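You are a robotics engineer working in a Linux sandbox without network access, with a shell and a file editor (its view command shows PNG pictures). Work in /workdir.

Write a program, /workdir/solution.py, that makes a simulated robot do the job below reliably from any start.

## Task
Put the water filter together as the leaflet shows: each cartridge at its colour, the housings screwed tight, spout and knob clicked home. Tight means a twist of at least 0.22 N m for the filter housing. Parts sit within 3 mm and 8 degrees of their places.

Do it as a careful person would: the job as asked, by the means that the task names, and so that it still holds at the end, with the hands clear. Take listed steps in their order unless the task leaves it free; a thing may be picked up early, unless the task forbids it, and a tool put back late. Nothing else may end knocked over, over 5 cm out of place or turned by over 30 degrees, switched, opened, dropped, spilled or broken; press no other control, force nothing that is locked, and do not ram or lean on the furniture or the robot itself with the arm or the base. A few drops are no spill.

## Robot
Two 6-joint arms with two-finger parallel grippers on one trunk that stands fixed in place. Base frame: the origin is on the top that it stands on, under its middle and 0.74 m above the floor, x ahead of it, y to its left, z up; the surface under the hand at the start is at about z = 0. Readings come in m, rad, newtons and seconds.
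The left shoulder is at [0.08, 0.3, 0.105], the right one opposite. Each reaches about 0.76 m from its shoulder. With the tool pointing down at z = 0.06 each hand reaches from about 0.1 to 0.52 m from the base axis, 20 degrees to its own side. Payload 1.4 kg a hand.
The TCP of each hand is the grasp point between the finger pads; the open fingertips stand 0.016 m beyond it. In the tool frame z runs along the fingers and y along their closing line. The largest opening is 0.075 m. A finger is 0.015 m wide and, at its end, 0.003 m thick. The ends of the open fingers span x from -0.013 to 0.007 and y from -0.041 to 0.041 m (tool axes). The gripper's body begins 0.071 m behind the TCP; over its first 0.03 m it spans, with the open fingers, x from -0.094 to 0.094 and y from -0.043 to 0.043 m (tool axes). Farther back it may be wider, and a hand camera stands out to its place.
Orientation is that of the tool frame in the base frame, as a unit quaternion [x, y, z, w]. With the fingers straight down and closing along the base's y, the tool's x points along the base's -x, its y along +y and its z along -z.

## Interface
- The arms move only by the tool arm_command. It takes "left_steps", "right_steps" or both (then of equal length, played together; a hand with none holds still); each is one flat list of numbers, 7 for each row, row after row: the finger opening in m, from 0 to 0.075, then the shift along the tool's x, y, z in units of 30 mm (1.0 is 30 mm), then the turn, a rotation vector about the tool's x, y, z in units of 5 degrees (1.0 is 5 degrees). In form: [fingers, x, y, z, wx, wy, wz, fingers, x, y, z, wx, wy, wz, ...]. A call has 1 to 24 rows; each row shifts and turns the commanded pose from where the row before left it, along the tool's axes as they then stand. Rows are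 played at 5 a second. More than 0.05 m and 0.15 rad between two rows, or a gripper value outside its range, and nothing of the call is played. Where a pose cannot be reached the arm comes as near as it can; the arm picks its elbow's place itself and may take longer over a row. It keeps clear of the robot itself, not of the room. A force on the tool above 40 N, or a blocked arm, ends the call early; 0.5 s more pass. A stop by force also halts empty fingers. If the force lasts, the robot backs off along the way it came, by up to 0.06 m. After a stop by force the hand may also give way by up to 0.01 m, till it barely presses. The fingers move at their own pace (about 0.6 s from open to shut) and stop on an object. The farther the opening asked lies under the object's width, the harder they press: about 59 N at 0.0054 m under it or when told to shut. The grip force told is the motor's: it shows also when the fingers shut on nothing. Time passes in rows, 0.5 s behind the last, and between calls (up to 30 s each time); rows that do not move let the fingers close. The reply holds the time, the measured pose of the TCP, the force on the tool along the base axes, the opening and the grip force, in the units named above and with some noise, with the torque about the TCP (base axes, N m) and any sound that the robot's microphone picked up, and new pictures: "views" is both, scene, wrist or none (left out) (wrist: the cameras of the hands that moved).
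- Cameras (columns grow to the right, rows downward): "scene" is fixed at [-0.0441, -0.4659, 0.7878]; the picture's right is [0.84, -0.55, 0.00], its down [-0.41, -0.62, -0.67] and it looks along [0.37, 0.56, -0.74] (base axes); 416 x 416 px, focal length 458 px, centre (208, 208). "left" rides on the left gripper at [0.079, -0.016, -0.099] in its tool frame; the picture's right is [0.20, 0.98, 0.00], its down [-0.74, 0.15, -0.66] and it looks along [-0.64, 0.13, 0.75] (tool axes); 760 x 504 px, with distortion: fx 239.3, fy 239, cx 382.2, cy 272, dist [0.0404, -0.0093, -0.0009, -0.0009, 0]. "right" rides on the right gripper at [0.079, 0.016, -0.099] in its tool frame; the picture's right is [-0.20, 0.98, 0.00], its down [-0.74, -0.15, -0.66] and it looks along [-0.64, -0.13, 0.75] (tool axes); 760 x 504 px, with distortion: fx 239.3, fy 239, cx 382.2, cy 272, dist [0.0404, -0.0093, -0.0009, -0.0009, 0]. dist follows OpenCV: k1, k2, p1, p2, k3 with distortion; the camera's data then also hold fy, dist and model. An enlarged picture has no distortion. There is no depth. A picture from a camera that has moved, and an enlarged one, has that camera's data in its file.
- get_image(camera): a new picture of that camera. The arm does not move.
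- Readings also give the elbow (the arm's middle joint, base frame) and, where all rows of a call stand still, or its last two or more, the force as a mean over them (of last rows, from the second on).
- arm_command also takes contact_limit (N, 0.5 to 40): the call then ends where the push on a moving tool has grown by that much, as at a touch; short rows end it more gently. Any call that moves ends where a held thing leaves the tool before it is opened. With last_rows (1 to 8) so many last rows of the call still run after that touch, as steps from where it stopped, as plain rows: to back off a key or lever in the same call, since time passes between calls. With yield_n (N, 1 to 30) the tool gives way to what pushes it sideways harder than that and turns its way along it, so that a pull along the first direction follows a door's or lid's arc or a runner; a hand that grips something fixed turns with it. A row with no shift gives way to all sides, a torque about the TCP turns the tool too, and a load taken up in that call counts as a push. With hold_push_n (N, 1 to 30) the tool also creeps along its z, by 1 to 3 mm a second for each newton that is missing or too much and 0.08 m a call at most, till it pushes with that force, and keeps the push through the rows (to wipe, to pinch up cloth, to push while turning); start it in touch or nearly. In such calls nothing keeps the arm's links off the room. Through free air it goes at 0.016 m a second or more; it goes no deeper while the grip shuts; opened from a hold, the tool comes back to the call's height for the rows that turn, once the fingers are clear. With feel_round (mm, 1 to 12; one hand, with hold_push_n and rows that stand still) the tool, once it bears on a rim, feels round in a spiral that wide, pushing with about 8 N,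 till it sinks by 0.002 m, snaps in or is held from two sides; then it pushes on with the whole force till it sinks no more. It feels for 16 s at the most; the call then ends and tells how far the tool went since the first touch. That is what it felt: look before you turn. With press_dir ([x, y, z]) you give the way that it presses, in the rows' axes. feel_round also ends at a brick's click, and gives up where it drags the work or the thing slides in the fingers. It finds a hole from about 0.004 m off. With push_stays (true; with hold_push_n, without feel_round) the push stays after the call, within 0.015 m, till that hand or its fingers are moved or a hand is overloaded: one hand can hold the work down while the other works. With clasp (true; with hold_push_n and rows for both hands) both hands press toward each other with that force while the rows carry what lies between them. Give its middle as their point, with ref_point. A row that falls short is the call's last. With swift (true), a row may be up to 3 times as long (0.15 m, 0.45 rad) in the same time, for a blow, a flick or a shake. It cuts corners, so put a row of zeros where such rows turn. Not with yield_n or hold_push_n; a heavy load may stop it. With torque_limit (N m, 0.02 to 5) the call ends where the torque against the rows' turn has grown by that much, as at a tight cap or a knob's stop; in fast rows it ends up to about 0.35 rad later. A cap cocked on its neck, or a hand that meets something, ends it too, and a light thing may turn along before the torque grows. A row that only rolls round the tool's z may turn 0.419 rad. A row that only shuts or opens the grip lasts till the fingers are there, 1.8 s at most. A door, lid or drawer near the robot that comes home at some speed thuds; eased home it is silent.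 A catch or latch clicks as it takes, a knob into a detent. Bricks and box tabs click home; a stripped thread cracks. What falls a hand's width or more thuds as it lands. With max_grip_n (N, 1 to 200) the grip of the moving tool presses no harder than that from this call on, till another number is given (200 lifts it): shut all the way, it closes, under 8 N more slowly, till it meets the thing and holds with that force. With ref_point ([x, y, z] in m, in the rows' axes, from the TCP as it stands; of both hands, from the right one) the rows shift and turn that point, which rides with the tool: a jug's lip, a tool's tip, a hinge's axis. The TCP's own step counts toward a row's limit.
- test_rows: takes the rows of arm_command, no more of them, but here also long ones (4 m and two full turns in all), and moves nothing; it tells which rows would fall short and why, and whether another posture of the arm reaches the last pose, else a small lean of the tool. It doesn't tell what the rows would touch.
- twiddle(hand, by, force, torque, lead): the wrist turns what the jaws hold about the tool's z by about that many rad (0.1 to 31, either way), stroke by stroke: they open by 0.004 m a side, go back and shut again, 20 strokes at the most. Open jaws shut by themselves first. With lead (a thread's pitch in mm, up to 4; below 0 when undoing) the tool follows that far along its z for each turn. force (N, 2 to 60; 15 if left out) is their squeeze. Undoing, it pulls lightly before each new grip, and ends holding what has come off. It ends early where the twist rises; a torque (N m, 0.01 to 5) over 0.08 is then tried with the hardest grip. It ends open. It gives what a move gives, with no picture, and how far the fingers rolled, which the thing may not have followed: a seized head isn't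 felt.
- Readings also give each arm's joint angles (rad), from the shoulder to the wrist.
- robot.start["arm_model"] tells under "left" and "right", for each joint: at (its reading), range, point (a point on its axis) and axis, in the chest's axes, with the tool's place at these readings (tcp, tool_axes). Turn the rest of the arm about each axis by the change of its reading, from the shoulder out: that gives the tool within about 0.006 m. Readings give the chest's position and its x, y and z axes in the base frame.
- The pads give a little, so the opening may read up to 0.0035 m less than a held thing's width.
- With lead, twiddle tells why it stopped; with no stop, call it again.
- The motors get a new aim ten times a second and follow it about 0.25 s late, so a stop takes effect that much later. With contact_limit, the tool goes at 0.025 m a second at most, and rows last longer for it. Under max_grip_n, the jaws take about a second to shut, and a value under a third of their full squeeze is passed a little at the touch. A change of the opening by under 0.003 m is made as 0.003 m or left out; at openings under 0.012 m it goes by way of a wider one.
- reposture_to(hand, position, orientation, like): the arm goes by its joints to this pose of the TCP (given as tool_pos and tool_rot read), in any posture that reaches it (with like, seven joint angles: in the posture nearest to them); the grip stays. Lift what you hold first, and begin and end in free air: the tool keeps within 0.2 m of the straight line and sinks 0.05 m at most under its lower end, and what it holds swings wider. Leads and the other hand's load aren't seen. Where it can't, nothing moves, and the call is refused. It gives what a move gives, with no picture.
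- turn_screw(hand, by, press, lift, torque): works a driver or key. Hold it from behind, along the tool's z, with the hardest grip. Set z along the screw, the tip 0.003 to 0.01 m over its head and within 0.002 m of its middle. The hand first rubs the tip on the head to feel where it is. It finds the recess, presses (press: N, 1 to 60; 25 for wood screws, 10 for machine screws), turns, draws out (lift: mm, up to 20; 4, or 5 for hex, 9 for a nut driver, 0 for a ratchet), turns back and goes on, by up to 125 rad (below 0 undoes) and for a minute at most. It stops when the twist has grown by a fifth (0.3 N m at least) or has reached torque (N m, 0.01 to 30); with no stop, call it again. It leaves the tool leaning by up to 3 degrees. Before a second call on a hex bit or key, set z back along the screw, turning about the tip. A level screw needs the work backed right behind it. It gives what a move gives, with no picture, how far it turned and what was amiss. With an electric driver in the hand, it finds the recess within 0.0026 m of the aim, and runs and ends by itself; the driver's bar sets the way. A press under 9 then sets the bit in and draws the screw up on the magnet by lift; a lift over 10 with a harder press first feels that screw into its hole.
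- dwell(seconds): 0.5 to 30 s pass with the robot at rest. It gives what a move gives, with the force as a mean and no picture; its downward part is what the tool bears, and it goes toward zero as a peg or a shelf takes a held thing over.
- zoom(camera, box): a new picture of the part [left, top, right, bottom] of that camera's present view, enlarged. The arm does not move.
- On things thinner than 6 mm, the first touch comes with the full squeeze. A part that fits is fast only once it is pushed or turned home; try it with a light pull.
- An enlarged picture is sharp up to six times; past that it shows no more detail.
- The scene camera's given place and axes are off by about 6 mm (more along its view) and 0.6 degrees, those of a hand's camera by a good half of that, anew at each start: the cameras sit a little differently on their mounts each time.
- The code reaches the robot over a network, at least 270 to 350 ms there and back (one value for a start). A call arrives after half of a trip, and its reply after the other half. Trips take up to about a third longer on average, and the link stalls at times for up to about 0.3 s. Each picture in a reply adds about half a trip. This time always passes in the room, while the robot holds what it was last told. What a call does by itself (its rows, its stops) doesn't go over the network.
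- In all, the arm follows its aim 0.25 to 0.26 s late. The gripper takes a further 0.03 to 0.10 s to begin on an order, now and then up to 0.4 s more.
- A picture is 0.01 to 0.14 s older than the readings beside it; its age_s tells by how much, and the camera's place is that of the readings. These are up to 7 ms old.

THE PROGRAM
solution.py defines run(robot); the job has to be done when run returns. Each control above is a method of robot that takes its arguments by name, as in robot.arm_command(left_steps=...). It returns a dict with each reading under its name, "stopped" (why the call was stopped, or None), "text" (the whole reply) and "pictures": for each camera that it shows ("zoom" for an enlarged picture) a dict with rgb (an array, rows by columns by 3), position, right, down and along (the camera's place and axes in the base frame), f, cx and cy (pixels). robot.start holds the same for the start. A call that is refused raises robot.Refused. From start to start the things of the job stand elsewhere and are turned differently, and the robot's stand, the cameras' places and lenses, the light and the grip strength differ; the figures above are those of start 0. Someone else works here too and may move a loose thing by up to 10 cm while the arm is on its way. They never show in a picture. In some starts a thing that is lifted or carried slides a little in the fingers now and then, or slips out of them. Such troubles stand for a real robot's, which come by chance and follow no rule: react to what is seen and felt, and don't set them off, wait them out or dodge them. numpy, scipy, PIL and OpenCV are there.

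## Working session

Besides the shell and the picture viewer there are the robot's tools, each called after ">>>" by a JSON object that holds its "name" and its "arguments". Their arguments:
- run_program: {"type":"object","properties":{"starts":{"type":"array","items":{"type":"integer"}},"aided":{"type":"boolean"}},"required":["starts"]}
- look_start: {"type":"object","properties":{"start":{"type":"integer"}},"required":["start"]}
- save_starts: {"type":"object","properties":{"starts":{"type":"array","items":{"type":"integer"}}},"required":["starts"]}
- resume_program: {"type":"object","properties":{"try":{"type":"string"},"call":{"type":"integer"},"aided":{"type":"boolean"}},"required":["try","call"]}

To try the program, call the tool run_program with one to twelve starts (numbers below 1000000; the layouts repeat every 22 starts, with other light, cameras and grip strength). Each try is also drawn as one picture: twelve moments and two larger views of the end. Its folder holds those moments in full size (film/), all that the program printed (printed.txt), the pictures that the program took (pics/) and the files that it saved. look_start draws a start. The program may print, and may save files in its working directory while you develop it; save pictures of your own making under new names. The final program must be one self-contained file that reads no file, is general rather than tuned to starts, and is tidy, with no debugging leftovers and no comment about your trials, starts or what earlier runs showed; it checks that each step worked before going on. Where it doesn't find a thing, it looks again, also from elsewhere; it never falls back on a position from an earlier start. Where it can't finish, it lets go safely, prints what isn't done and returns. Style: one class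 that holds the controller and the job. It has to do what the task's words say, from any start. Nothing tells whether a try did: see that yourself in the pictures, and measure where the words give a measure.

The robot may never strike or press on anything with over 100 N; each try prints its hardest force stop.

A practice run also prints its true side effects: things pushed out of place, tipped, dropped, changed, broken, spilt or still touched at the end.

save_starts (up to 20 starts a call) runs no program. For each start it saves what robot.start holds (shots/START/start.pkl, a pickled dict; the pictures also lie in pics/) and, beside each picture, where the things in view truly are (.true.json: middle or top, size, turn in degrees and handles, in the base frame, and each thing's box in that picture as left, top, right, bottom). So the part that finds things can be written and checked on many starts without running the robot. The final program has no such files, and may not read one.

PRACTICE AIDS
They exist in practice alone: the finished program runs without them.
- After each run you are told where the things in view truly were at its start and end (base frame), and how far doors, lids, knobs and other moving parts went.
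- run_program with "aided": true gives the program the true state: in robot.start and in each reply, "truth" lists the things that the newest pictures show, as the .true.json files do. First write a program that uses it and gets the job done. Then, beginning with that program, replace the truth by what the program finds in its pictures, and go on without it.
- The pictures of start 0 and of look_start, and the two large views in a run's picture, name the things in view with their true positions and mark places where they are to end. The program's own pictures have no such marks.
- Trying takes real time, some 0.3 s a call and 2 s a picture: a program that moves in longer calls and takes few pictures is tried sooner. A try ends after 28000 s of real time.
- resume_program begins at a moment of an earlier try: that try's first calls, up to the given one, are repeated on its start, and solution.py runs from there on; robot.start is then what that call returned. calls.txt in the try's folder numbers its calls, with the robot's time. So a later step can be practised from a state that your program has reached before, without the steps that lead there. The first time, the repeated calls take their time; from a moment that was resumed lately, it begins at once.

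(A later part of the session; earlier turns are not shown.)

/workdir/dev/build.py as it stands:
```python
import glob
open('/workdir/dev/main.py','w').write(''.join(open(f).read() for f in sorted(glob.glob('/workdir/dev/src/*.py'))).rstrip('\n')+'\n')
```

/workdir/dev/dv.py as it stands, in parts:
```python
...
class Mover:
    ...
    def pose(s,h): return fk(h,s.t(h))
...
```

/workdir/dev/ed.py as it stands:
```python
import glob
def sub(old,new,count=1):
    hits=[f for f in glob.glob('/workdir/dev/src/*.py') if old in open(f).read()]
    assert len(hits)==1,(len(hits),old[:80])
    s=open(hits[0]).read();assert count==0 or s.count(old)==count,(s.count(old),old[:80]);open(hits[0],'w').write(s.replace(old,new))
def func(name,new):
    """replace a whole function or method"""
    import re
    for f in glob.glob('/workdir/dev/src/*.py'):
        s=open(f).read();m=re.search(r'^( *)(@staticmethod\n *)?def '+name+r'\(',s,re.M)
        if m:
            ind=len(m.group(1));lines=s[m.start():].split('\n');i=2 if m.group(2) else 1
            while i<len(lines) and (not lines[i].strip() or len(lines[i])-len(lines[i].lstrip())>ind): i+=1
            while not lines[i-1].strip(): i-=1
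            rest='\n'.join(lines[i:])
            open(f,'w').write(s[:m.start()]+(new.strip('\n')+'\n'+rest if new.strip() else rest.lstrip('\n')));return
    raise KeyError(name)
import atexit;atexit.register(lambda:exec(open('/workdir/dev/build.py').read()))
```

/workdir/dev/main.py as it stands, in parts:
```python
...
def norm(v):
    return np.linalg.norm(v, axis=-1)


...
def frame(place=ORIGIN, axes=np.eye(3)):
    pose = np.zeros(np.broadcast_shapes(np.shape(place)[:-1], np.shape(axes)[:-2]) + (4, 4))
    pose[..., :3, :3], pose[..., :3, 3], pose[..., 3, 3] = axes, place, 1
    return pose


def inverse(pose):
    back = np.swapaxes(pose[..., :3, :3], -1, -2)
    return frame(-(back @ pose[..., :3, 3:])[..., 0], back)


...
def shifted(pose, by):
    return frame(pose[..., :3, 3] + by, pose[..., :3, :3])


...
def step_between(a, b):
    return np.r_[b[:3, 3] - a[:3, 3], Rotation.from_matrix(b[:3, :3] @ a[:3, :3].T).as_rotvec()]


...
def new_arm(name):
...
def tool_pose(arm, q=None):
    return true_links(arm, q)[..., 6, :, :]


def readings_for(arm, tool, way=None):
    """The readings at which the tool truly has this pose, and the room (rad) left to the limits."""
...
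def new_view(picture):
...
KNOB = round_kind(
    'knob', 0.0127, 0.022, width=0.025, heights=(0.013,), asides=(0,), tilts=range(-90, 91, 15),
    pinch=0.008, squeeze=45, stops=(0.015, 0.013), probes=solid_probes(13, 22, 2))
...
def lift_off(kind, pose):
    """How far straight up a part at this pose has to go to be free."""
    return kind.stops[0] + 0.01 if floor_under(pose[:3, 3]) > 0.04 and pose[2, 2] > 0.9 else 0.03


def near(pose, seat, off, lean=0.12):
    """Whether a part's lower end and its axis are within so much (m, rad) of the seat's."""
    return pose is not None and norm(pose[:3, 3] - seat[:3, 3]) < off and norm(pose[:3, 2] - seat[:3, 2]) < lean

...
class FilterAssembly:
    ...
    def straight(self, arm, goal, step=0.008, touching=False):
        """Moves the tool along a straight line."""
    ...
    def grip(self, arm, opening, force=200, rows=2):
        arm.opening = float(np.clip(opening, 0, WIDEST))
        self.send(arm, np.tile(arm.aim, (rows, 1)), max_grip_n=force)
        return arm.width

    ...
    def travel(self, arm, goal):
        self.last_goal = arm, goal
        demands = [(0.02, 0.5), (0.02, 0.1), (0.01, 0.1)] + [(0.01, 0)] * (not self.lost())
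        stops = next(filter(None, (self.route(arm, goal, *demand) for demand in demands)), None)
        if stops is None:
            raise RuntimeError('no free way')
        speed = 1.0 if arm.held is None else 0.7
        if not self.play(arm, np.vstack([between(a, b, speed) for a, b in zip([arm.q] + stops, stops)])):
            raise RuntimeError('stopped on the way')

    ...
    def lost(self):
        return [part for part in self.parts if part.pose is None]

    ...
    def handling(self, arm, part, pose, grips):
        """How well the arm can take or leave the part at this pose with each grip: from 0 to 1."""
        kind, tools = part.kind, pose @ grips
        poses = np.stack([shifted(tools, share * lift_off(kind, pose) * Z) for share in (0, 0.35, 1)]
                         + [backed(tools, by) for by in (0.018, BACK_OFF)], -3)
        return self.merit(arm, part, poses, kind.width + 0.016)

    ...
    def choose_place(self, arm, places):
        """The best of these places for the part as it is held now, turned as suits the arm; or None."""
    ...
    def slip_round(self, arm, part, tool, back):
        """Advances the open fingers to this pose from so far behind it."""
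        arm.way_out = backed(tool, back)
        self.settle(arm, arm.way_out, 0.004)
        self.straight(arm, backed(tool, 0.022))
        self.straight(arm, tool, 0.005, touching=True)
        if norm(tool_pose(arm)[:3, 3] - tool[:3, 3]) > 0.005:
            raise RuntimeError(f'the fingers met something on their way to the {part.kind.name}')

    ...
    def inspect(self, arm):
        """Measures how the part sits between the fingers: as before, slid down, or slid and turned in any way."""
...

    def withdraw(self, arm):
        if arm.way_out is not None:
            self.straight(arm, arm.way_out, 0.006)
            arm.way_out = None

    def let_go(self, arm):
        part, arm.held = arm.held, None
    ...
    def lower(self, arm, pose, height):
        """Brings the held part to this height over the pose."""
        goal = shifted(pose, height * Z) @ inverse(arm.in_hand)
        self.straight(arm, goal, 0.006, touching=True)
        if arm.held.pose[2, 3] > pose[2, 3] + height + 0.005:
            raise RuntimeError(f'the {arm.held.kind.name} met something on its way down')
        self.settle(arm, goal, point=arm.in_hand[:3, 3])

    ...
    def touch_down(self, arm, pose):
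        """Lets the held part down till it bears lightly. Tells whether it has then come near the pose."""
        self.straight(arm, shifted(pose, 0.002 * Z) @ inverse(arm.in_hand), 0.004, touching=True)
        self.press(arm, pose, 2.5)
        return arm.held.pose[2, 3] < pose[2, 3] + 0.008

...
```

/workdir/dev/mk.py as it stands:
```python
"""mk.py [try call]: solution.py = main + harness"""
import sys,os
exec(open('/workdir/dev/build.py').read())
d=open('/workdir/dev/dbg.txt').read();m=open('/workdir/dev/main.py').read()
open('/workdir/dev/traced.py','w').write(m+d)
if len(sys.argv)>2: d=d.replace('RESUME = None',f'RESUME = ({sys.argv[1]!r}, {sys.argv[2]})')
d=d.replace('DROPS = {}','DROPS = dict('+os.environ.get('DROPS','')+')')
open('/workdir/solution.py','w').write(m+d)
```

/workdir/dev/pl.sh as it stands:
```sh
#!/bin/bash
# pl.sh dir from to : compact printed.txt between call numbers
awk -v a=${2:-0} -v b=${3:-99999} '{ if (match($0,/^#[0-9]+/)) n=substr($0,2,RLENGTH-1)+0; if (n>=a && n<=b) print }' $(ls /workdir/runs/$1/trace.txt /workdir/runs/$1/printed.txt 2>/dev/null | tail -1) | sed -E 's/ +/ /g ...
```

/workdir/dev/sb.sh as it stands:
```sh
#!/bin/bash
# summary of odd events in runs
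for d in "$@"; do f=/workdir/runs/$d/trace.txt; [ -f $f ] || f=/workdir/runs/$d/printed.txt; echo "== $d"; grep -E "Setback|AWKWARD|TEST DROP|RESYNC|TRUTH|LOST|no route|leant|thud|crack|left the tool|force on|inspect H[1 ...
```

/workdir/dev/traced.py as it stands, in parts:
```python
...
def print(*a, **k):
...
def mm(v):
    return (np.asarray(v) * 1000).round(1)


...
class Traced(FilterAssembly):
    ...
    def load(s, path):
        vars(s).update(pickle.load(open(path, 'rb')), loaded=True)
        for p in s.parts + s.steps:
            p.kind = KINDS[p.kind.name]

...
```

```bash
cd /workdir/dev; cat > e.py <<'EOF'
from ed import *
func('withdraw','''
    def withdraw(self, arm):
        way_out, arm.way_out = arm.way_out, None
        if way_out is not None:
            self.straight(arm, way_out, 0.006)
''')
sub("""        if norm(tool_pose(arm)[:3, 3] - tool[:3, 3]) > 0.005:
            raise RuntimeError(f'the fingers met""","""        off = (inverse(tool) @ tool_pose(arm))[:3, 3]
        if off[2] < -0.006 or norm(off) > 0.009:
            raise RuntimeError(f'the fingers met""")
sub("pose[2, 3] + height + 0.005:","pose[2, 3] + height + 0.007:")
sub("return arm.held.pose[2, 3] < pose[2, 3] + 0.008","return arm.held.pose[2, 3] < pose[2, 3] + (0.0055 if arm.held.kind is KNOB else 0.008)")
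func('deliver','''
    def bring_over(self, arm, pose):
        """Carries the held part over the pose, high enough to allow for a slide. Tells whether it can go down there."""
        part = arm.held
        overs = shifted(pose, (lift_off(part.kind, pose) + np.array([[0.025], [0.012], [0]])) * Z)
        q, room = readings_for(arm, overs @ inverse(arm.in_hand))
        highest = np.argmax(np.minimum(room, 0.08))
        self.travel(arm, q[highest])
        self.inspect(arm)
        arm.way_out = overs[-1] @ inverse(arm.in_hand)
        if near(part.pose, overs[highest], 0.02, 0.2) and self.handling(arm, part, pose, inverse(arm.in_hand)[None]):
            return True
        arm.way_out = None
        return False

    def deliver(self, arm, places):
        """Carries the held part to its seat or, failing that, to where it can be taken in a better grip."""
        self.withdraw(arm)
        self.inspect(arm)
        for _ in range(4):
            place = self.choose_place(arm, places)
            if place is not None and self.bring_over(arm, place.pose):
                return (self.insert if place.final else self.set_down)(arm, place.pose)
        raise RuntimeError(f'there is no place for the {arm.held.kind.name}')
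''')
sub("demands = [(0.02, 0.5), (0.02, 0.1), (0.01, 0.1)] + [(0.01, 0)] * (not self.lost())",
    "demands = [(0.035, 0.5)] * (arm.held is not None) + [(0.02, 0.5), (0.02, 0.1), (0.01, 0.1)]\n        demands += [(0.01, 0)] * (not self.lost())")
EOF
python e.py; grep -n "def handling" -A8 main.py; cat mock.py | head -70
```

```text
1451:    def handling(self, arm, part, pose, grips):
1452-        """How well the arm can take or leave the part at this pose with each grip: from 0 to 1."""
1453-        kind, tools = part.kind, pose @ grips
1454-        poses = np.stack([shifted(tools, share * lift_off(kind, pose) * Z) for share in (0, 0.35, 1)]
1455-                         + [backed(tools, by) for by in (0.018, BACK_OFF)], -3)
1456-        return self.merit(arm, part, poses, kind.width + 0.016)
1457-
1458-    def merit(self, arm, part, poses, opening):
1459-        """How well the tool gets through each row of poses, by room to move, clearance and ease of the wrist.
from tool import *
FRICTION[:]=1e-9
class Bot:
    class Refused(Exception): pass
    def __init__(s,start):
        s.start=start;s.t=0;s.calls=0;s.op={'left':.075,'right':.075}
        s.pose={h:frame(start[h+'_tool_pos'],Rotation.from_quat(start[h+'_tool_rot']).as_matrix()) for h in s.op}
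    def arm_command(s,views,max_grip_n=None,**k):
        s.calls+=1
        for h in s.op:
            if h+'_steps' in k:
                rows=np.reshape(k[h+'_steps'],(-1,7));s.t+=.8+.2*len(rows)
                for r in rows:
                    if norm(r[1:4])*.03>.05 or np.radians(norm(r[4:])*5)>.15: raise s.Refused(f'row too long {r}')
                    s.pose[h]=s.pose[h]@frame(r[1:4]*.03,turn(np.radians(r[4:]*5)));s.op[h]=r[0] or s.width
        r={'stopped':None,'text':'','heard':''}
        for h in s.op: r.update({h+'_tool_pos':s.pose[h][:3,3],h+'_tool_rot':Rotation.from_matrix(s.pose[h][:3,:3]).as_quat(),h+'_opening':s.op[h],h+'_ft_torque':[0,0,s.twist],h+'_force':[0,0,0]})
        return r
    twist=.07
class Mock(FilterAssembly):
    def __init__(s,i,seed,wild=False):
        r,T=shot(i);super().__init__(Bot(r));b=[t for t in T if t['name']=='water filter base'][0]['centre'];s.log=[];s.looks=0
        s.station=frame(np.array(b)*[1,1,0]);rs=np.random.default_rng(seed)
        for a in s.arms: a.foot=inverse(s.station)@a.told_foot;a.errors=ERROR_MEAN+.5*ERROR_SPREAD*rs.normal(size=42)*(np.arange(42)<6);a.slack=a.slack*0
        s.steps=leaflet_steps(('yellow','black','red'));s.parts=[]
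        for p in truth_parts(T,b):
            p.vote=9;p.turned=None;p.attempts=0;p.awkward=False;p.fast=False;p.last_place=None;p.colour=p.colour or 'chrome'
            if p.kind is SPOUT: p.pose=frame(HOLDER,turn(Z,-math.pi/2)@turn(Y,.07))
            s.parts.append(p)
        for st in s.steps:
            if sum(p.kind is st.kind and p.colour==st.colour for p in s.parts)<(3 if st.kind in(SEAL,HOUSING) else 1):
                pose={'seal':frame((.135,.011,.019)),'cartridge':frame((.1,.31,.01)),'housing':frame((-.03,-.3,.01)),'knob':frame((.2,-.06,.01)),'spout':frame(HOLDER,turn(Z,-math.pi/2)@turn(Y,.07))}[st.kind.name]
                s.parts.append(Record(kind=st.kind,colour=st.colour,pose=pose,vote=9,turned=None,attempts=0,awkward=False,fast=False,last_place=None))
        for p in s.parts:
            if abs(p.pose[2,2])<.5:
                m=middle_of(p.kind,p.pose);m[2]=floor_under(m)+p.kind.radius
                for k in range(50):
                    p.pose=posed(p.kind,m,turn(Z,rs.uniform(0,7))@turn(Y,math.pi/2));pts=apply(p.pose,p.kind.skin[:,:3])
                    if distance(pts,[BASE]+FITTINGS+s.robot_feet()+s.part_solids(p)).min()>.004 and distance(pts,[BOARD]).min()>-.001: break
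        for a in s.arms: s.play(a,between(a.q,a.q+[0,-.3,0,-.1,0,0]));s.play(a,between(a.q,s.rest(a)))
    @staticmethod
    def forget_aim(arm): arm.aim,arm.slack=arm.q.copy(),np.zeros((2,6))
    def look(s,arm): s.looks+=1
    def open_up(s): pass
    def prepare(s): pass
    def confirm(s,part,*view): pass
    def look_at(s,*a): s.looks+=1
    def search(s,*a): pass
    def inspect(s,arm): s.looks+=1
    def check_seat(s,part,expected,*v): part.pose=expected
    def look_scene(s): pass
    def check_places(s,v): return True
    def route(s,arm,goal,*a):
        r=super().route(arm,goal,*a)
        if r is None: s.log.append(f'!{a[1]}')
        return r
    def press(s,arm,pose,force): s.clicked=force>10;s.robot.heard='';return True
    def grasp(s,arm,part,grip):
        s.robot.width=part.kind.width;t=math.degrees(math.atan2(-grip[2,0],-grip[2,2]))
        s.log.append(f"{part.kind.name[:2]}{'_' if abs(part.pose[2,2])<.5 else ''}{arm.name[0].upper()}{t:.0f}"+'*'*part.awkward);return super().grasp(arm,part,grip)
    def set_down(s,arm,pose): s.log.append('>' if pose[2,2]>.5 else '>lay');super().set_down(arm,pose)
    def best_stroke(s,part,seat):
        b=super().best_stroke(part,seat);s.turned=0;s.robot.width=.052;s.log.append(f"[{b[0].name[0]}{math.degrees(math.acos(-b[1][0,2,2])):.0f}x{15*len(b[1])-15}]");return b
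    def stroke(s,arm,tools,squeeze,rise):
        s.turned+=15*len(tools)-15;s.robot.twist=.07 if s.turned<1090 else .6;return super().stroke(arm,tools,squeeze,rise)
if __name__=='__main__':
    for i in map(int,sys.argv[2:]):
        t0=time.time();j=Mock(i,int(sys.argv[1])*100+i);j.run();print(i,f'{time.time()-t0:.0f}s sim {j.robot.t:.0f} calls {j.robot.calls} looks {j.looks}',' '.join(j.log),flush=True)
```

```bash
cd /workdir/dev; (timeout 300 python mock.py 1 0 9 > m_a.txt 2>&1 &) ; timeout 300 python mock.py 2 14 15 2>&1 | tail -8; sleep 5; cat m_a.txt; DROPS="seal=1,cartridge=1,housing=1,knob=1,p=0.4" python mk.py
```

```text
The filter is put together.
14 103s sim 899 calls 353 looks 80 seL0 !0.5 seL10 !0.5 seL10 !0.5 caL15 !0.5 caL15 !0.5 caL15 !0.5 ho_R60 !0.5 !0.5 !0.1 > hoL30 !0.5 [l12x120] hoL45 !0.5 [l18x120] ho_R60 !0.5 [l25x105] knR30 !0.5 spR40 spR40
The filter is put together.
15 100s sim 897 calls 355 looks 80 seL0 !0.5 seL0 !0.5 seL10 !0.5 caR45 !0.5 caL15 !0.5 ca_L75 !0.5 > caL15 !0.5 hoL30 !0.5 [l12x105] hoR30 !0.5 [l18x105] ho_R60 !0.5 [l25x120] knR30 !0.5 spR40 !0.5 !0.1 spR40
The filter is put together.
0 75s sim 856 calls 339 looks 77 seL0 !0.5 seL0 !0.5 seL10 !0.5 caL15 !0.5 caL15 !0.5 caL15 !0.5 hoL30 !0.5 [l12x105] hoR45 !0.5 [l12x105] ho_R60 !0.5 [l25x120] knL-15 !0.5 spR40 spR40 !0.5
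The filter is put together.
9 95s sim 928 calls 367 looks 83 seL0 !0.5 seL10 !0.5 seL10 !0.5 caL15 !0.5 caL15 !0.5 ca_L60 !0.5 hoL30 !0.5 [l18x105] ho_R75 !0.5 > hoL30 !0.5 [l12x120] ho_R75 !0.5 > hoL30 !0.5 [l18x105] knL0 spR40 spR40
```

```bash
cd /workdir/dev; cat > e.py <<'EOF'
from ed import *
sub("demands = [(0.035, 0.5)] * (arm.held is not None) + [(0.02, 0.5), (0.02, 0.1), (0.01, 0.1)]\n        demands += [(0.01, 0)] * (not self.lost())",
"demands = [(0.02, 0.5), (0.02, 0.1), (0.01, 0.1)] + [(0.01, 0)] * (not self.lost())")
EOF
python e.py; timeout 300 python mock.py 2 14 2>&1 | tail -8;  DROPS="seal=1,cartridge=1,housing=1,knob=1,p=0.4" python mk.py
```

```text
The filter is put together.
14 32s sim 896 calls 353 looks 80 seL0 seL10 seL10 caL15 caL15 caL15 ho_R60 > hoL30 [l12x120] hoL45 [l18x120] ho_R60 [l25x105] knR30 spR40 !0.5 !0.1 spR40
```

>>> {"name": "run_program", "arguments": {"starts": [23,24,33,39,26,28], "aided": true}}

```text
start 23: the program ran to its end; ended at 2572 s after 1009 calls; force stops 0; side effects: none; picture: runs/044_start23/film.png
truly, at the start (base frame, m): housing seal middle [0.415, 0.24, 0.021], turned -90.0 degrees; sediment cartridge middle [0.254, 0.248, 0.055], turned 47.0 degrees; housing seal middle [0.415, 0.148, 0.021], turned -90.0 degrees; carbon cartridge middle [0.301, 0.327, 0.055], turned -11.0 degrees; housing seal middle [0.415, 0.056, 0.021], turned -90.0 degrees; ceramic cartridge middle [0.223, 0.36, 0.055], turned 135.0 degrees; filter housing middle [0.221, -0.169, 0.037], turned 86.0 degrees; filter housing middle [0.217, -0.306, 0.037], turned 172.0 degrees; filter housing middle [0.413, -0.269, 0.037], turned 91.0 degrees; filter spout middle [0.43, -0.148, 0.087], turned -90.0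 degrees; flow knob middle [0.473, -0.101, 0.021], turned 45.0 degrees; grey filter board middle [0.355, 0.045, 0.014], turned -90.0 degrees; water filter base middle [0.28, 0.045, 0.046], turned -90.0 degrees; leaflet middle [0.639, 0.047, 0.133], turned -92.0 degrees
truly, at the end (base frame, m): housing seal middle [0.28, 0.002, 0.048], turned -148.0 degrees; sediment cartridge middle [0.28, 0.165, 0.107], turned 32.0 degrees; housing seal middle [0.28, 0.165, 0.048], turned -32.0 degrees; carbon cartridge middle [0.28, 0.084, 0.107], turned -56.0 degrees; housing seal middle [0.279, 0.083, 0.048], turned -41.0 degrees; ceramic cartridge middle [0.28, 0.002, 0.107], turned 29.0 degrees; filter housing middle [0.281, 0.165, 0.106], turned 98.0 degrees; filter housing middle [0.279, 0.001, 0.106], turned -136.0 degrees; filter housing middle [0.28, 0.083, 0.106], turned 5.0 degrees; filter spout middle [0.299, -0.122, 0.125], turned -90.0 degrees; flow knob middle [0.253, -0.069, 0.06], turned -75.0 degrees
The filter is put together.

start 24: the program ran to its end; ended at 2056 s after 865 calls; force stops 0; side effects: none; picture: runs/044_start24/film.png
truly, at the start (base frame, m): housing seal middle [0.365, 0.29, 0.021], turned -90.0 degrees; sediment cartridge middle [0.154, 0.349, 0.055], turned 50.0 degrees; housing seal middle [0.365, 0.198, 0.021], turned -90.0 degrees; carbon cartridge middle [0.355, 0.386, 0.055], turned 53.0 degrees; housing seal middle [0.365, 0.106, 0.021], turned -90.0 degrees; ceramic cartridge middle [0.251, 0.442, 0.055], turned -24.0 degrees; filter housing middle [0.167, -0.122, 0.037], turned 122.0 degrees; filter housing middle [0.195, -0.25, 0.037], turned 127.0 degrees; filter housing middle [0.29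, -0.175, 0.066], turned -90.0 degrees; filter spout middle [0.38, -0.099, 0.087], turned -90.0 degrees; flow knob middle [0.431, 0.001, 0.021], turned -86.0 degrees; grey filter board middle [0.305, 0.095, 0.014], turned -90.0 degrees; water filter base middle [0.23, 0.095, 0.046], turned -90.0 degrees; leaflet middle [0.592, 0.075, 0.133], turned -92.0 degrees
truly, at the end (base frame, m): housing seal middle [0.229, 0.051, 0.048], turned -69.0 degrees; sediment cartridge middle [0.229, 0.216, 0.107], turned -149.0 degrees; carbon cartridge middle [0.229, 0.134, 0.107], turned -7.0 degrees; housing seal middle [0.229, 0.134, 0.048], turned -61.0 degrees; ceramic cartridge middle [0.229, 0.052, 0.107], turned -114.0 degrees; filter housing middle [0.229, 0.052, 0.106], turned -88.0 degrees; filter housing middle [0.23, 0.134, 0.106], turned -170.0 degrees; filter housing middle [0.23, 0.216, 0.106], turned -55.0 degrees; filter spout middle [0.249, -0.071, 0.125], turned -90.0 degrees; flow knob middle [0.203, -0.018, 0.06], turned -73.0 degrees
The filter is put together.

start 33: the program ran to its end; ended at 2456 s after 1038 calls; force stops 0; side effects: none; picture: runs/044_start33/film.png
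truly, at the start (base frame, m): housing seal middle [0.415, 0.34, 0.021], turned -90.0 degrees; sediment cartridge middle [0.311, 0.371, 0.055], turned 77.0 degrees; housing seal middle [0.415, 0.248, 0.021], turned -90.0 degrees; carbon cartridge middle [0.343, 0.438, 0.055], turned 135.0 degrees; housing seal middle [0.415, 0.156, 0.021], turned -90.0 degrees; ceramic cartridge middle [0.234, 0.458, 0.055], turned -99.0 degrees; filter housing middle [0.173, -0.116, 0.035], turned -118.0 degrees; filter housing middle [0.129, -0.195, 0.027], turned -179.0 degrees; filter housing middle [0.34, -0.125, 0.066], turned -90.0 degrees; filter spout middle [0.43, -0.048, 0.087], turned -90.0 degrees; flow knob middle [0.377, 0.057, 0.021], turned -107.0 degrees; grey filter board middle [0.355, 0.145, 0.014], turned -90.0 degrees; water filter base middle [0.28, 0.145, 0.046], turned -90.0 degrees; leaflet middle [0.653, 0.121, 0.133], turned -90.0 degrees
truly, at the end (base frame, m): sediment cartridge middle [0.279, 0.265, 0.107], turned 47.0 degrees; housing seal middle [0.278, 0.266, 0.048], turned -17.0 degrees; carbon cartridge middle [0.279, 0.184, 0.107], turned 75.0 degrees; housing seal middle [0.278, 0.184, 0.048], turned -34.0 degrees; ceramic cartridge middle [0.279, 0.102, 0.107], turned 60.0 degrees; filter housing middle [0.279, 0.266, 0.106], turned -13.0 degrees; filter housing middle [0.279, 0.184, 0.106], turned 128.0 degrees; filter housing middle [0.279, 0.102, 0.106], turned 89.0 degrees; filter spout middle [0.298, -0.021, 0.125], turned -91.0 degrees; flow knob middle [0.253, 0.032, 0.06], turned -166.0 degrees
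The filter is put together.

start 39: the program ran to its end; ended at 307 s after 89 calls; force stops 0; side effects: none; picture: runs/044_start39/film.png
truly, at the start (base frame, m): housing seal middle [0.415, 0.34, 0.021], turned -90.0 degrees; sediment cartridge middle [0.289, 0.349, 0.055], turned 160.0 degrees; housing seal middle [0.415, 0.248, 0.021], turned -90.0 degrees; carbon cartridge middle [0.34, 0.433, 0.055], turned 46.0 degrees; housing seal middle [0.415, 0.156, 0.021], turned -90.0 degrees; ceramic cartridge middle [0.223, 0.482, 0.055], turned 5.0 degrees; filter housing middle [0.245, -0.08, 0.066], turned -90.0 degrees; filter housing middle [0.28, -0.203, 0.037], turned 160.0 degrees; filter housing middle [0.326, -0.113, 0.037], turned -93.0 degrees; filter spout middle [0.43, -0.048, 0.087], turned -90.0 degrees; flow knob middle [0.373, 0.072, 0.021], turned -93.0 degrees; grey filter board middle [0.355, 0.145, 0.014], turned -90.0 degrees; water filter base middle [0.28, 0.145, 0.046], turned -90.0 degrees; leaflet middle [0.64, 0.178, 0.133], turned -88.0 degrees
truly, at the end (base frame, m): housing seal middle [0.415, 0.34, 0.021], turned -90.0 degrees; sediment cartridge middle [0.289, 0.349, 0.055], turned 160.0 degrees; housing seal middle [0.288, 0.268, 0.059], turned -20.0 degrees; carbon cartridge middle [0.34, 0.433, 0.055], turned 46.0 degrees; housing seal middle [0.415, 0.156, 0.021], turned -90.0 degrees; ceramic cartridge middle [0.223, 0.482, 0.055], turned 5.0 degrees; filter housing middle [0.245, -0.08, 0.066], turned -90.0 degrees; filter housing middle [0.28, -0.203, 0.037], turned 160.0 degrees; filter housing middle [0.326, -0.113, 0.037], turned -93.0 degrees; filter spout middle [0.43, -0.049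, 0.087], turned -90.0 degrees; flow knob middle [0.373, 0.072, 0.021], turned -93.0 degrees
Not fitted: black seal, black seal, black seal, yellow cartridge, black cartridge, red cartridge, blue housing, blue housing, blue housing, teal knob, chrome spout.

start 26: the program ran to its end; ended at 2113 s after 824 calls; force stops 0; side effects: none; picture: runs/044_start26/film.png
truly, at the start (base frame, m): housing seal middle [0.415, 0.34, 0.021], turned -90.0 degrees; sediment cartridge middle [0.13, 0.439, 0.018], turned 91.0 degrees; housing seal middle [0.415, 0.248, 0.021], turned -90.0 degrees; carbon cartridge middle [0.33, 0.42, 0.055], turned -90.0 degrees; housing seal middle [0.415, 0.156, 0.021], turned -90.0 degrees; ceramic cartridge middle [0.217, 0.462, 0.055], turned -168.0 degrees; filter housing middle [0.245, -0.08, 0.066], turned -90.0 degrees; filter housing middle [0.251, -0.206, 0.037], turned -173.0 degrees; filter housing middle [0.303, -0.102, 0.037], turned 175.0 degrees; filter spout middle [0.43, -0.048, 0.087], turned -90.0 degrees; flow knob middle [0.38, 0.074, 0.021], turned -29.0 degrees; grey filter board middle [0.355, 0.145, 0.014], turned -90.0 degrees; water filter base middle [0.28, 0.145, 0.046], turned -90.0 degrees; leaflet middle [0.644, 0.106, 0.133], turned -87.0 degrees
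truly, at the end (base frame, m): housing seal middle [0.279, 0.102, 0.048], turned 135.0 degrees; sediment cartridge middle [0.278, 0.266, 0.107], turned 37.0 degrees; housing seal middle [0.278, 0.266, 0.048], turned -20.0 degrees; carbon cartridge middle [0.279, 0.183, 0.107], turned -150.0 degrees; housing seal middle [0.28, 0.183, 0.048], turned -31.0 degrees; ceramic cartridge middle [0.279, 0.102, 0.107], turned 97.0 degrees; filter housing middle [0.279, 0.265, 0.106], turned -39.0 degrees; filter housing middle [0.28, 0.101, 0.106], turned -141.0 degrees; filter housing middle [0.279, 0.183, 0.106], turned 76.0 degrees; filter spout middle [0.3, -0.022, 0.125], turned -89.0 degrees; flow knob middle [0.254, 0.031, 0.06], turned 151.0 degrees
The filter is put together.

start 28: the program ran to its end; ended at 2133 s after 927 calls; force stops 0; side effects: none; picture: runs/044_start28/film.png
truly, at the start (base frame, m): housing seal middle [0.415, 0.24, 0.021], turned -90.0 degrees; sediment cartridge middle [0.216, 0.265, 0.055], turned -149.0 degrees; housing seal middle [0.415, 0.148, 0.021], turned -90.0 degrees; carbon cartridge middle [0.353, 0.317, 0.055], turned -36.0 degrees; housing seal middle [0.415, 0.056, 0.021], turned -90.0 degrees; ceramic cartridge middle [0.278, 0.394, 0.055], turned -120.0 degrees; filter housing middle [0.245, -0.18, 0.066], turned -90.0 degrees; filter housing middle [0.236, -0.31, 0.037], turned 157.0 degrees; filter housing middle [0.363, -0.29, 0.037], turned -57.0 degrees; filter spout middle [0.43, -0.149, 0.087], turned -90.0 degrees; flow knob middle [0.414, -0.009, 0.021], turned -177.0 degrees; grey filter board middle [0.355, 0.045, 0.014], turned -90.0 degrees; water filter base middle [0.28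, 0.045, 0.046], turned -90.0 degrees; leaflet middle [0.643, 0.042, 0.133], turned -89.0 degrees
truly, at the end (base frame, m): housing seal middle [0.28, 0.002, 0.048], turned -62.0 degrees; sediment cartridge middle [0.281, 0.166, 0.107], turned 178.0 degrees; housing seal middle [0.281, 0.165, 0.048], turned 63.0 degrees; carbon cartridge middle [0.281, 0.084, 0.107], turned -82.0 degrees; housing seal middle [0.28, 0.083, 0.048], turned -47.0 degrees; ceramic cartridge middle [0.28, 0.002, 0.107], turned 164.0 degrees; filter housing middle [0.281, 0.166, 0.106], turned -70.0 degrees; filter housing middle [0.28, 0.084, 0.106], turned 159.0 degrees; filter housing middle [0.28, 0.002, 0.106], turned -92.0 degrees; filter spout middle [0.3, -0.121, 0.125], turned -90.0 degrees; flow knob middle [0.254, -0.068, 0.06], turned 42.0 degrees
The filter is put together.
```

```bash
cd /workdir/dev; N=45 ./sb.sh 044_start23 044_start24 044_start33 044_start26 044_start28 | grep -v "no route (0.02"; ./pl.sh 044_start39 50 90 | uniq | head -60
```

```text
== 044_start23
      1 #119 311s TEST DROP (0.267150348769684, 0.0173)
      1 #121 325s LOST black seal [0.1 -44.7 119.9] ax [1. 8. 1000.]
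      1 Setback: the seal slipped out of the fingers.
      1 #123 327s TRUTH housing seal [146. 153. 17.] 10 -91.0
      1 Setback: the fingers missed the seal.
      1 Setback: the fingers met something on their way to the seal.
      1 #149 397s LOST black seal [151.8 152.3 3.6] ax [2. -18. 1000.]
      1 Setback: the seal is not where it was.
      1 #156 415s LOST black seal [146.4 156.5 10. ] ax [-0. 0. 1000.]
      1 Setback: the seal is not where it was.
      1  inspect H3 [-24, -29, -24, -24] share 0.50 of 34 [147.1 175.6 45.9] ax [-2. 77. 997.] moved [-0.5 21.1 3.7] ERR [4.1 19.8 -10.1] tilt 4.4/33
      1 #207 531s LOST black seal [0. -44. 45.5] ax [0. 0. 1000.]
      1 Setback: no seal can be found.
      1 #476 1332s TEST DROP (0.15991313779089236, 0.0645)
      1 #479 1350s LOST blue housing [-180.1 -136.3 55.4] ax [6. -2. 1000.]
      1 Setback: the housing slipped out of the fingers.
      1 #482 1355s TRUTH filter housing [-74. -210. 37.] 90 83.0
      1  inspect H2 [-27, 19, 24] share 0.85 of 47 [76.2 285. 58.8] ax [-43. 104. 994.] moved [1.1 -2.5 -2.8] ERR [0.8 -0.1 0.4] tilt 6.5/6
      1  inspect H1 [56, 65, 60] share 0.98 of 59 [66.8 296.6 35.1] ax [29. -0. 1000.] moved [0.7 0.7 2. ] ERR [-2.5 1.6 -3.9] tilt 1.7/1
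      1 #837 2160s TRUTH housing seal [0. -43. 48.] 0 -147.0
      1 The filter is put together.
== 044_start24
      1 #7 22s TRUTH filter housing [196. -251. 37.] 90 127.0
      1 #112 300s TEST DROP (0.5605287066996771, 0.0173)
      1  #113 heard: thud
      1 #114 314s LOST black seal [0.5 -43.5 119.5] ax [-5. 2. 1000.]
      1 Setback: the seal slipped out of the fingers.
      1 #116 315s TRUTH housing seal [134. 150. 12.] 0 -70.0
      1 Setback: the fingers missed the seal.
      1 #188 476s TEST DROP (0.8484596687087471, 0.046299999999999994)
      1 #190 489s LOST yellow cartridge [-0.4 119.6 121.1] ax [-2. 2. 1000.]
      1 Setback: the cartridge slipped out of the fingers.
      1 #192 490s TRUTH sediment cartridge [-117. 78. 24.] 98 4.0
      1  #200 right hand out of reach, approached as far as the arm can: row 2 (row 2: the arm would meet the robot's body; short by 0.005 m and 0.0 rad)
      1 Setback: the fingers met something on their way to the cartridge.
      1 #202 524s RESYNC right [-1.1 -4.5 -9.5 19. -0.8 -6.4] [-0.6, -1.3, -2.4]
      1 #337 838s TEST DROP (0.17467975655194914, 0.0648)
      1 #341 860s LOST blue housing [107.9 -447.8 53.7] ax [-5. -7. 1000.]
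      1 Setback: the housing slipped out of the fingers.
      1 #345 869s TRUTH filter housing [-29. -239. 37.] 90 -66.0
      1 The filter is put together.
== 044_start33
      1  inspect H1 [17, 45, 40] share 1.00 of 40 [-0.3 39.9 113.4] ax [-12. 3. 1000.] moved [-0.9 0.5 -5.1] ERR [0.1 0.1 -1.6] tilt 0.7/1
      1 #203 493s TEST DROP (0.5901401663860412, 0.047)
      1  #204 heard: thud
      1 #205 508s LOST red cartridge [-0.3 -40.7 116.3] ax [8. -12. 1000.]
      1 Setback: the cartridge slipped out of the fingers.
      1 #208 515s TRUTH ceramic cartridge [143. 299. 28.] 90 -46.0
      1  inspect H1 [62, 62, 48] share 0.97 of 60 [0.4 -43.6 80.5] ax [3. -2. 1000.] moved [0.5 -0.5 -2.4] ERR [-0.5 0.3 -0.5] tilt 0.2/180
      1 #293 712s TEST DROP (0.8250589282216616, 0.0647)
      1  #294 heard: thud
      1 #295 724s LOST blue housing [0.3 122. 190.1] ax [8. -5. 1000.]
      1 Setback: the housing slipped out of the fingers.
      1 #298 731s TRUTH filter housing [164. -125. 37.] 90 -118.0
      1 #369 928s TRUTH filter housing [-139. -342. 27.] 90 -179.0
      1  inspect H2 [-24, 34, 56] share 0.94 of 64 [4.4 121.7 169.1] ax [-25. -58. 998.] moved [0.5 1.3 -6.7] ERR [-0. 2.5 -1. ] tilt 3.6/3
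      1 Setback: there is no place for the housing.
      1 #422 1065s TRUTH filter housing [-141. -79. 56.] 0 -34.0
      1  #555 right hand out of reach, approached as far as the arm can: row 3 (row 3: the arm would meet the robot's body; short by 0.006 m and 0.0 rad)
      1  #557 right hand out of reach, approached as far as the arm can: row 1 (row 1: the arm would meet the robot's body; short by 0.009 m and 0.017 rad)
      1 Setback: the fingers met something on their way to the housing.
      1  inspect H2 [-32, 31, 35] share 0.92 of 64 [-141. -278. 37.1] ax [-17. -1000. -17.] moved [-5.4 4.6 -18.3] ERR [1.1 3. -1.9] tilt 91.0/90
      1  inspect H1 [70, 71, 66] share 0.93 of 69 [141.4 -423.4 76.7] ax [-1000. -18. 10.] moved [-0.1 -0.3 -2.5] ERR [1.4 4.6 -3.7] tilt 89.4/90
      1  inspect H1 [26, 30, 28] share 0.82 of 49 [139.9 -431.4 49.2] ax [-999. -3. 36.] moved [1.3 -0. -2.5] ERR [-0. 3.5 -1.8] tilt 87.9/89
      1 #747 1812s take blue housing [37. -285.9 122. ] ax [-0. -0. -1000.] left AWKWARD tilt -105 at [0.8 -1.4 23.5]
      1 The filter is put together.
== 044_start26
      1 #139 354s take yellow cartridge [-194.5 292.4 17.2] ax [1000. 17. 0.] left AWKWARDAWKWARD tilt -90 at [-10.6 2.8 75. ]
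      1 #148 408s TEST DROP (0.503054635713123, 0.047)
      1 #151 427s LOST yellow cartridge [-63.5 437.1 70.8] ax [-1000. 1. 3.]
      1 Setback: the cartridge slipped out of the fingers.
      1 #153 428s TRUTH sediment cartridge [-176. 245. 18.] 90 57.0
      1 #164 462s take yellow cartridge [-213.9 272. 17.2] ax [836. -548. -0.] left AWKWARDAWKWARD tilt 75 at [-10. 2.7 86.8]
      1  inspect H2 [34, 31, 38] share 0.98 of 45 [0.1 -45.8 67.9] ax [-20. -22. 1000.] moved [-1.7 -2. 1. ] ERR [-1. -2. -0.1] tilt 1.7/1
      1 #663 1616s TEST DROP (0.4233708077851567, 0.0363)
      1 #665 1627s LOST teal knob [-26.2 -113.8 98.7] ax [-1. 0. 1000.]
      1 Setback: the knob slipped out of the fingers.
      1 #667 1629s TRUTH flow knob [81. -84. 21.] 0 -42.0
      1 Setback: no knob can be found.
      1 The filter is put together.
== 044_start28
      1 #56 197s TEST DROP (0.29335539570102953, 0.0175)
      1 #57 206s LOST black seal [-0. 118.2 118. ] ax [5. 5. 1000.]
      1 Setback: the seal slipped out of the fingers.
      1 #59 207s TRUTH housing seal [107. 106. 18.] 11 -77.0
      1  inspect H2 [-21, -14, 24] share 0.92 of 39 [107.6 102.6 40.6] ax [-84. 284. 955.] moved [0.5 -3.4 -4.1] ERR [-0.6 1.2 1.5] tilt 17.2/17
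      1 #182 481s TEST DROP (0.5501566229981343, 0.046200000000000005)
      1 #183 489s LOST yellow cartridge [-1.1 119.9 120.3] ax [1. 2. 1000.]
      1 Setback: the cartridge slipped out of the fingers.
      1 #185 491s TRUTH sediment cartridge [-26. 193. 55.] 0 178.0
      1  inspect H1 [38, 38, 33] share 0.96 of 47 [-63.7 -404.8 64.2] ax [388. 921. 35.] moved [-0.1 0.6 2.9] ERR [-1. 0.8 1.2] tilt 88.0/90
      1 #581 1384s TEST DROP (0.3796842502091975, 0.0651)
      1 #583 1395s LOST blue housing [0.5 -43.8 182.9] ax [-3. -3. 1000.]
      1 Setback: the housing slipped out of the fingers.
      1 #586 1401s TRUTH filter housing [201. -441. 27.] 90 -96.0
      1 Setback: the knob does not go onto its seat.
      1 #840 1912s TEST DROP (0.6028789252850181, 0.0369)
      1  #841 heard: thud
      1 #841 1923s LOST teal knob [83.1 -304.8 62.6] ax [3. 0. 1000.]
      1 Setback: the knob slipped out of the fingers.
      1 #843 1925s TRUTH flow knob [74. -207. 21.] 0 175.0
      1 The filter is put together.
#52 168s shut 5.3 16.9
#54 170s look l 165 0.86 
 inspect H0 [49, 42, 37] 0.97 of 38 [134.8 105.5 51. ] ax [12. -12. 1000.] moved [-1.3 1.5 3.9] ERR [-2.2 4.5 5. ] tilt 1.0/1
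#56 179s look l 215 0.89 
 inspect H0 [40, 33, 30] 0.95 of 37 [-1.7 117.6 121.9] ax [23. 7. 1000.] moved [-2.1 -1.1 3. ] ERR [-7.7 -1.4 7.9] tilt 1.4/1
#57 184s lower 19.0 [0.4 119.4 83.4] ax [-4. 3. 1000.]
#58 184s look l 205 0.92 
 inspect H0 [43, 35, 33] 0.97 of 37 [-2.3 118.1 86.8] ax [19. 19. 1000.] moved [-2.2 -0.9 2.9] ERR [-9.3 -2.9 10.8] tilt 1.5/2
#59 188s lower 3.0 [-0.5 117.7 75.4] ax [3. 13. 1000.]
Setback: the seal met something on its way down.
#59 188s === recover
#61 190s look l 206 0.9 
 inspect H0 [34, 28, 27] 0.89 of 37 [-4.9 119.4 98.8] ax [43. 22. 999.] moved [-2.2 -1.1 2.8] ERR [-11.9 -3.6 12.8] tilt 2.8/2
Setback: there is no place for the seal.
#61 190s === recover
#62 190s look l 207 0.91 
 inspect H0 [28, 21, 21] 0.83 of 36 [-7.2 118.2 101.6] ax [64. 27. 998.] moved [-2.2 -1.1 2.9] ERR [-14.1 -4.7 15.6] tilt 4.0/2
Setback: there is no place for the seal.
#62 190s === recover
#63 190s look l 207 0.91 
 inspect H0 [29, 21, 19] 0.86 of 36 [-9.4 117.1 104.4] ax [85. 34. 996.] moved [-2.2 -1.1 2.8] ERR [-16.3 -5.8 18.4] tilt 5.3/2
Setback: there is no place for the seal.
#63 190s === recover
#64 190s look l 208 0.91 
 inspect H0 [24, 16, 16] 0.89 of 35 [-11.9 115.7 107.3] ax [104. 35. 994.] moved [-2.3 -1.2 2.9] ERR [-18.7 -7.2 21.3] tilt 6.3/2
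Setback: there is no place for the seal.
#64 190s === recover
#65 190s look l 207 0.91 
 inspect H0 [18, 10, 12] 0.81 of 36 [-14.3 114.6 110.2] ax [128. 33. 991.] moved [-2.4 -1.2 2.9] ERR [-21.1 -8.4 23.1] tilt 7.6/2
Setback: there is no place for the seal.
#65 190s === recover
#66 190s look l 207 0.91 
 inspect H0 [9, 2, 8] 0.68 of 37 [-16.9 113.2 113.2] ax [156. 23. 988.] moved [-2.6 -1.4 3. ] ERR [-24.6 -9.7 26.2] tilt 9.1/2
Setback: there is no place for the seal.
#66 190s === recover
#67 190s look l 206 0.9 
 inspect H0 [2, -6, -5] 0.61 of 38 [-20.2 111.7 116.7] ax [179. -0. 984.] moved [-3.1 -1.6 3.3] ERR [-27.8 -11.3 29.6] tilt 10.3/2
Setback: there is no place for the seal.
#67 190s === recover
#68 190s look l 206 0.9 
 inspect H0 [-4, -11, -10] 0.46 of 39 [-23.6 110.1 120.3] ax [210. -26. 977.] moved [-3.3 -1.7 3.6] ERR [-31.2 -12.9 33.3] tilt 12.2/2
Setback: there is no place for the seal.
#68 190s === recover
#69 190s look l 206 0.9 
 inspect H2 [-10, -15, -6] 0.61 of 38 [-23.2 110.1 120. ] ax [193. -18. 981.] moved [0.3 -0. -0.3] ERR [-30.8 -13. 33. ] tilt 11.2/2
Setback: there is no place for the seal.
#69 190s === recover
#70 190s look l 207 0.91 
 inspect H1 [-12, -10, -15, -22] 0.47 of 36 [-27.9 110.9 130. ] ax [213. -7. 977.] moved [-4.6 0.8 10. ] ERR [-35.4 -12.1 42.9] tilt 12.3/2
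Setback: there is no place for the seal.
#70 190s === recover
#71 190s look l 204 0.91 
 inspect H0 [-5, -12, -17, -22] 0.47 of 36 [-30.4 109.8 133.1] ax [254. -13. 967.] moved [-2.6 -1.2 3.2] ERR [-37.9 -13.2 45.1] tilt 14.8/2
Setback: there is no place for the seal.
#71 190s === recover
#72 190s look l 203 0.9 
 inspect H0 [-16, -18, -16] 0.32 of 44 [-34.7 108.9 134.8] ax [267. -24. 963.] moved [-4.3 -0.9 1.7] ERR [-42.2 -14.1 46.7] tilt 15.6/2
Setback: there is no place for the seal.
#72 190s === recover
#73 190s look l 202 0.91 
```

```bash
cd /workdir/dev; cat > w4.py <<'EOF'
from rp import *
for f in sorted(glob.glob('/workdir/runs/04[34]*/log.pkl')):
    with open(f,'rb') as h: n,name,k,r=pickle.load(h)
    out=[]
    for hn in ('left','right'):
        a=new_arm(hn);p=r['pictures'][hn];v=new_view({**p,'rgb':cv2.imdecode(p['rgb'],1)})
        told=frame(r[hn+'_tool_pos'],Rotation.from_quat(r[hn+'_tool_rot']).as_matrix())
        out+=[mm(step_between(a.told_mount,inverse(told)@v.pose)),v.focal]
    print(f.split('/')[-2],*out,r['chest position'])
print(r['arm_model']['left'])
EOF
python w4.py | sed -E 's/ +/ /g'; ls /workdir/shots
```

```text
043_start10 [ 0.1 -0.4 -0.2 0.9 -0.6 -0.2] [239.3 239. ] [ 0.6 -0.2 -0.2 -1. -0.3 -2.8] [239.3 239. ] [0.0, -0.0, 0.1051]
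043_start15 [ 0.1 0.3 0.1 -1.3 -0.7 0.5] [239.3 239. ] [-0.8 0.1 -0.1 -0.2 -0.9 -0.5] [239.3 239. ] [0.0001, -0.0, 0.1052]
043_start16 [-0.4 0.1 0.3 0.7 -1.2 -0.7] [239.3 239. ] [-0. -1. -0. 0.1 -1.3 -0.4] [239.3 239. ] [0.0, 0.0001, 0.1048]
043_start17 [-0.3 0.2 0.4 1.2 0.3 -0.7] [239.3 239. ] [-0.5 -0.6 -0. 2.9 2.1 -0.9] [239.3 239. ] [0.0002, -0.0, 0.105]
043_start18 [ 0.5 -0.5 0.3 -0.7 -0.7 0.3] [239.3 239. ] [ 0.7 0.9 -0.1 -0.2 0.8 -0.7] [239.3 239. ] [-0.0, -0.0001, 0.105]
043_start19 [-0.2 -0.6 0.1 0.8 -2.8 1.6] [239.3 239. ] [ 1.1 -0.3 -0. 0.2 -0.7 -0.1] [239.3 239. ] [0.0, -0.0001, 0.1048]
044_start23 [-0.2 0.1 0.3 2. -0.9 0.3] [239.3 239. ] [-0.5 -0.4 0.1 3.4 -0.2 -1.5] [239.3 239. ] [-0.0001, -0.0, 0.1049]
044_start24 [ 0.7 0. 0.4 -1.2 -0.7 0. ] [239.3 239. ] [ 0. 1.1 -0.2 2. 1.8 -1.6] [239.3 239. ] [-0.0, -0.0, 0.1051]
044_start26 [-0.1 -0.4 0.3 0.1 -0.4 2.2] [239.3 239. ] [ 1. 0.3 0.2 0.3 -0. 0.7] [239.3 239. ] [-0.0001, -0.0001, 0.105]
044_start28 [0.1 0.5 0.1 0.6 2.2 0.6] [239.3 239. ] [-1. 0.4 -0. 1.5 1.7 0.2] [239.3 239. ] [-0.0, -0.0002, 0.1049]
044_start33 [-0.3 0.1 -0. 0.7 -0. 2.6] [239.3 239. ] [-0.2 -0.7 0.1 2. -0.3 -0.2] [239.3 239. ] [0.0001, 0.0001, 0.1048]
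044_start39 [-3.3 1. 3.9 0.2 -1.8 -1.1] [239.3 239. ] [-0.9 -0.4 -0.1 1.5 0.4 -2.1] [239.3 239. ] [-0.0001, 0.0001, 0.105]
{'at': [0.00855, 0.43214, 0.0, 1.31336, 1.4022, 1.56277, 0.0082], 'range': [[-2.58309, 3.01942], [-1.53589, 2.05949], [0.0, 0.0], [0.03491, 3.05433], [-1.53589, 1.53589], [0.03491, 3.10669], [-2.05949, 2.05949]], 'point': [[0.06, 0.3, -0.0409], [0.08, 0.2998, 0.0], [0.08, 0.2998, 0.0], [0.1906, 0.2989, 0.2398], [0.4423, 0.2967, 0.2562], [0.4813, 0.2964, 0.182], [0.4416, 0.2965, 0.1469]], 'axis': [[0.0, 0.0, -1.0], [0.0085, 1.0, 0.0], [0.0, 0.0, 0.0], [0.0085, 1.0, 0.0], [0.0085, 1.0, 0.0], [0.9999, -0.0085, -0.0062], [0.0063, 0.008, 0.9999]], 'slides': [False, False, False, False, False, False, False], 'tcp': [0.3968, 0.2954, 0.0162], 'tool_axes': [[-1.0, 0.0004, 0.0063], [0.0003, 1.0, -0.008], [-0.0063, -0.008, -0.9999]]}
0
1
10
11
12
13
14
15
16
17
18
19
2
3
4
5
6
7
8
9
```

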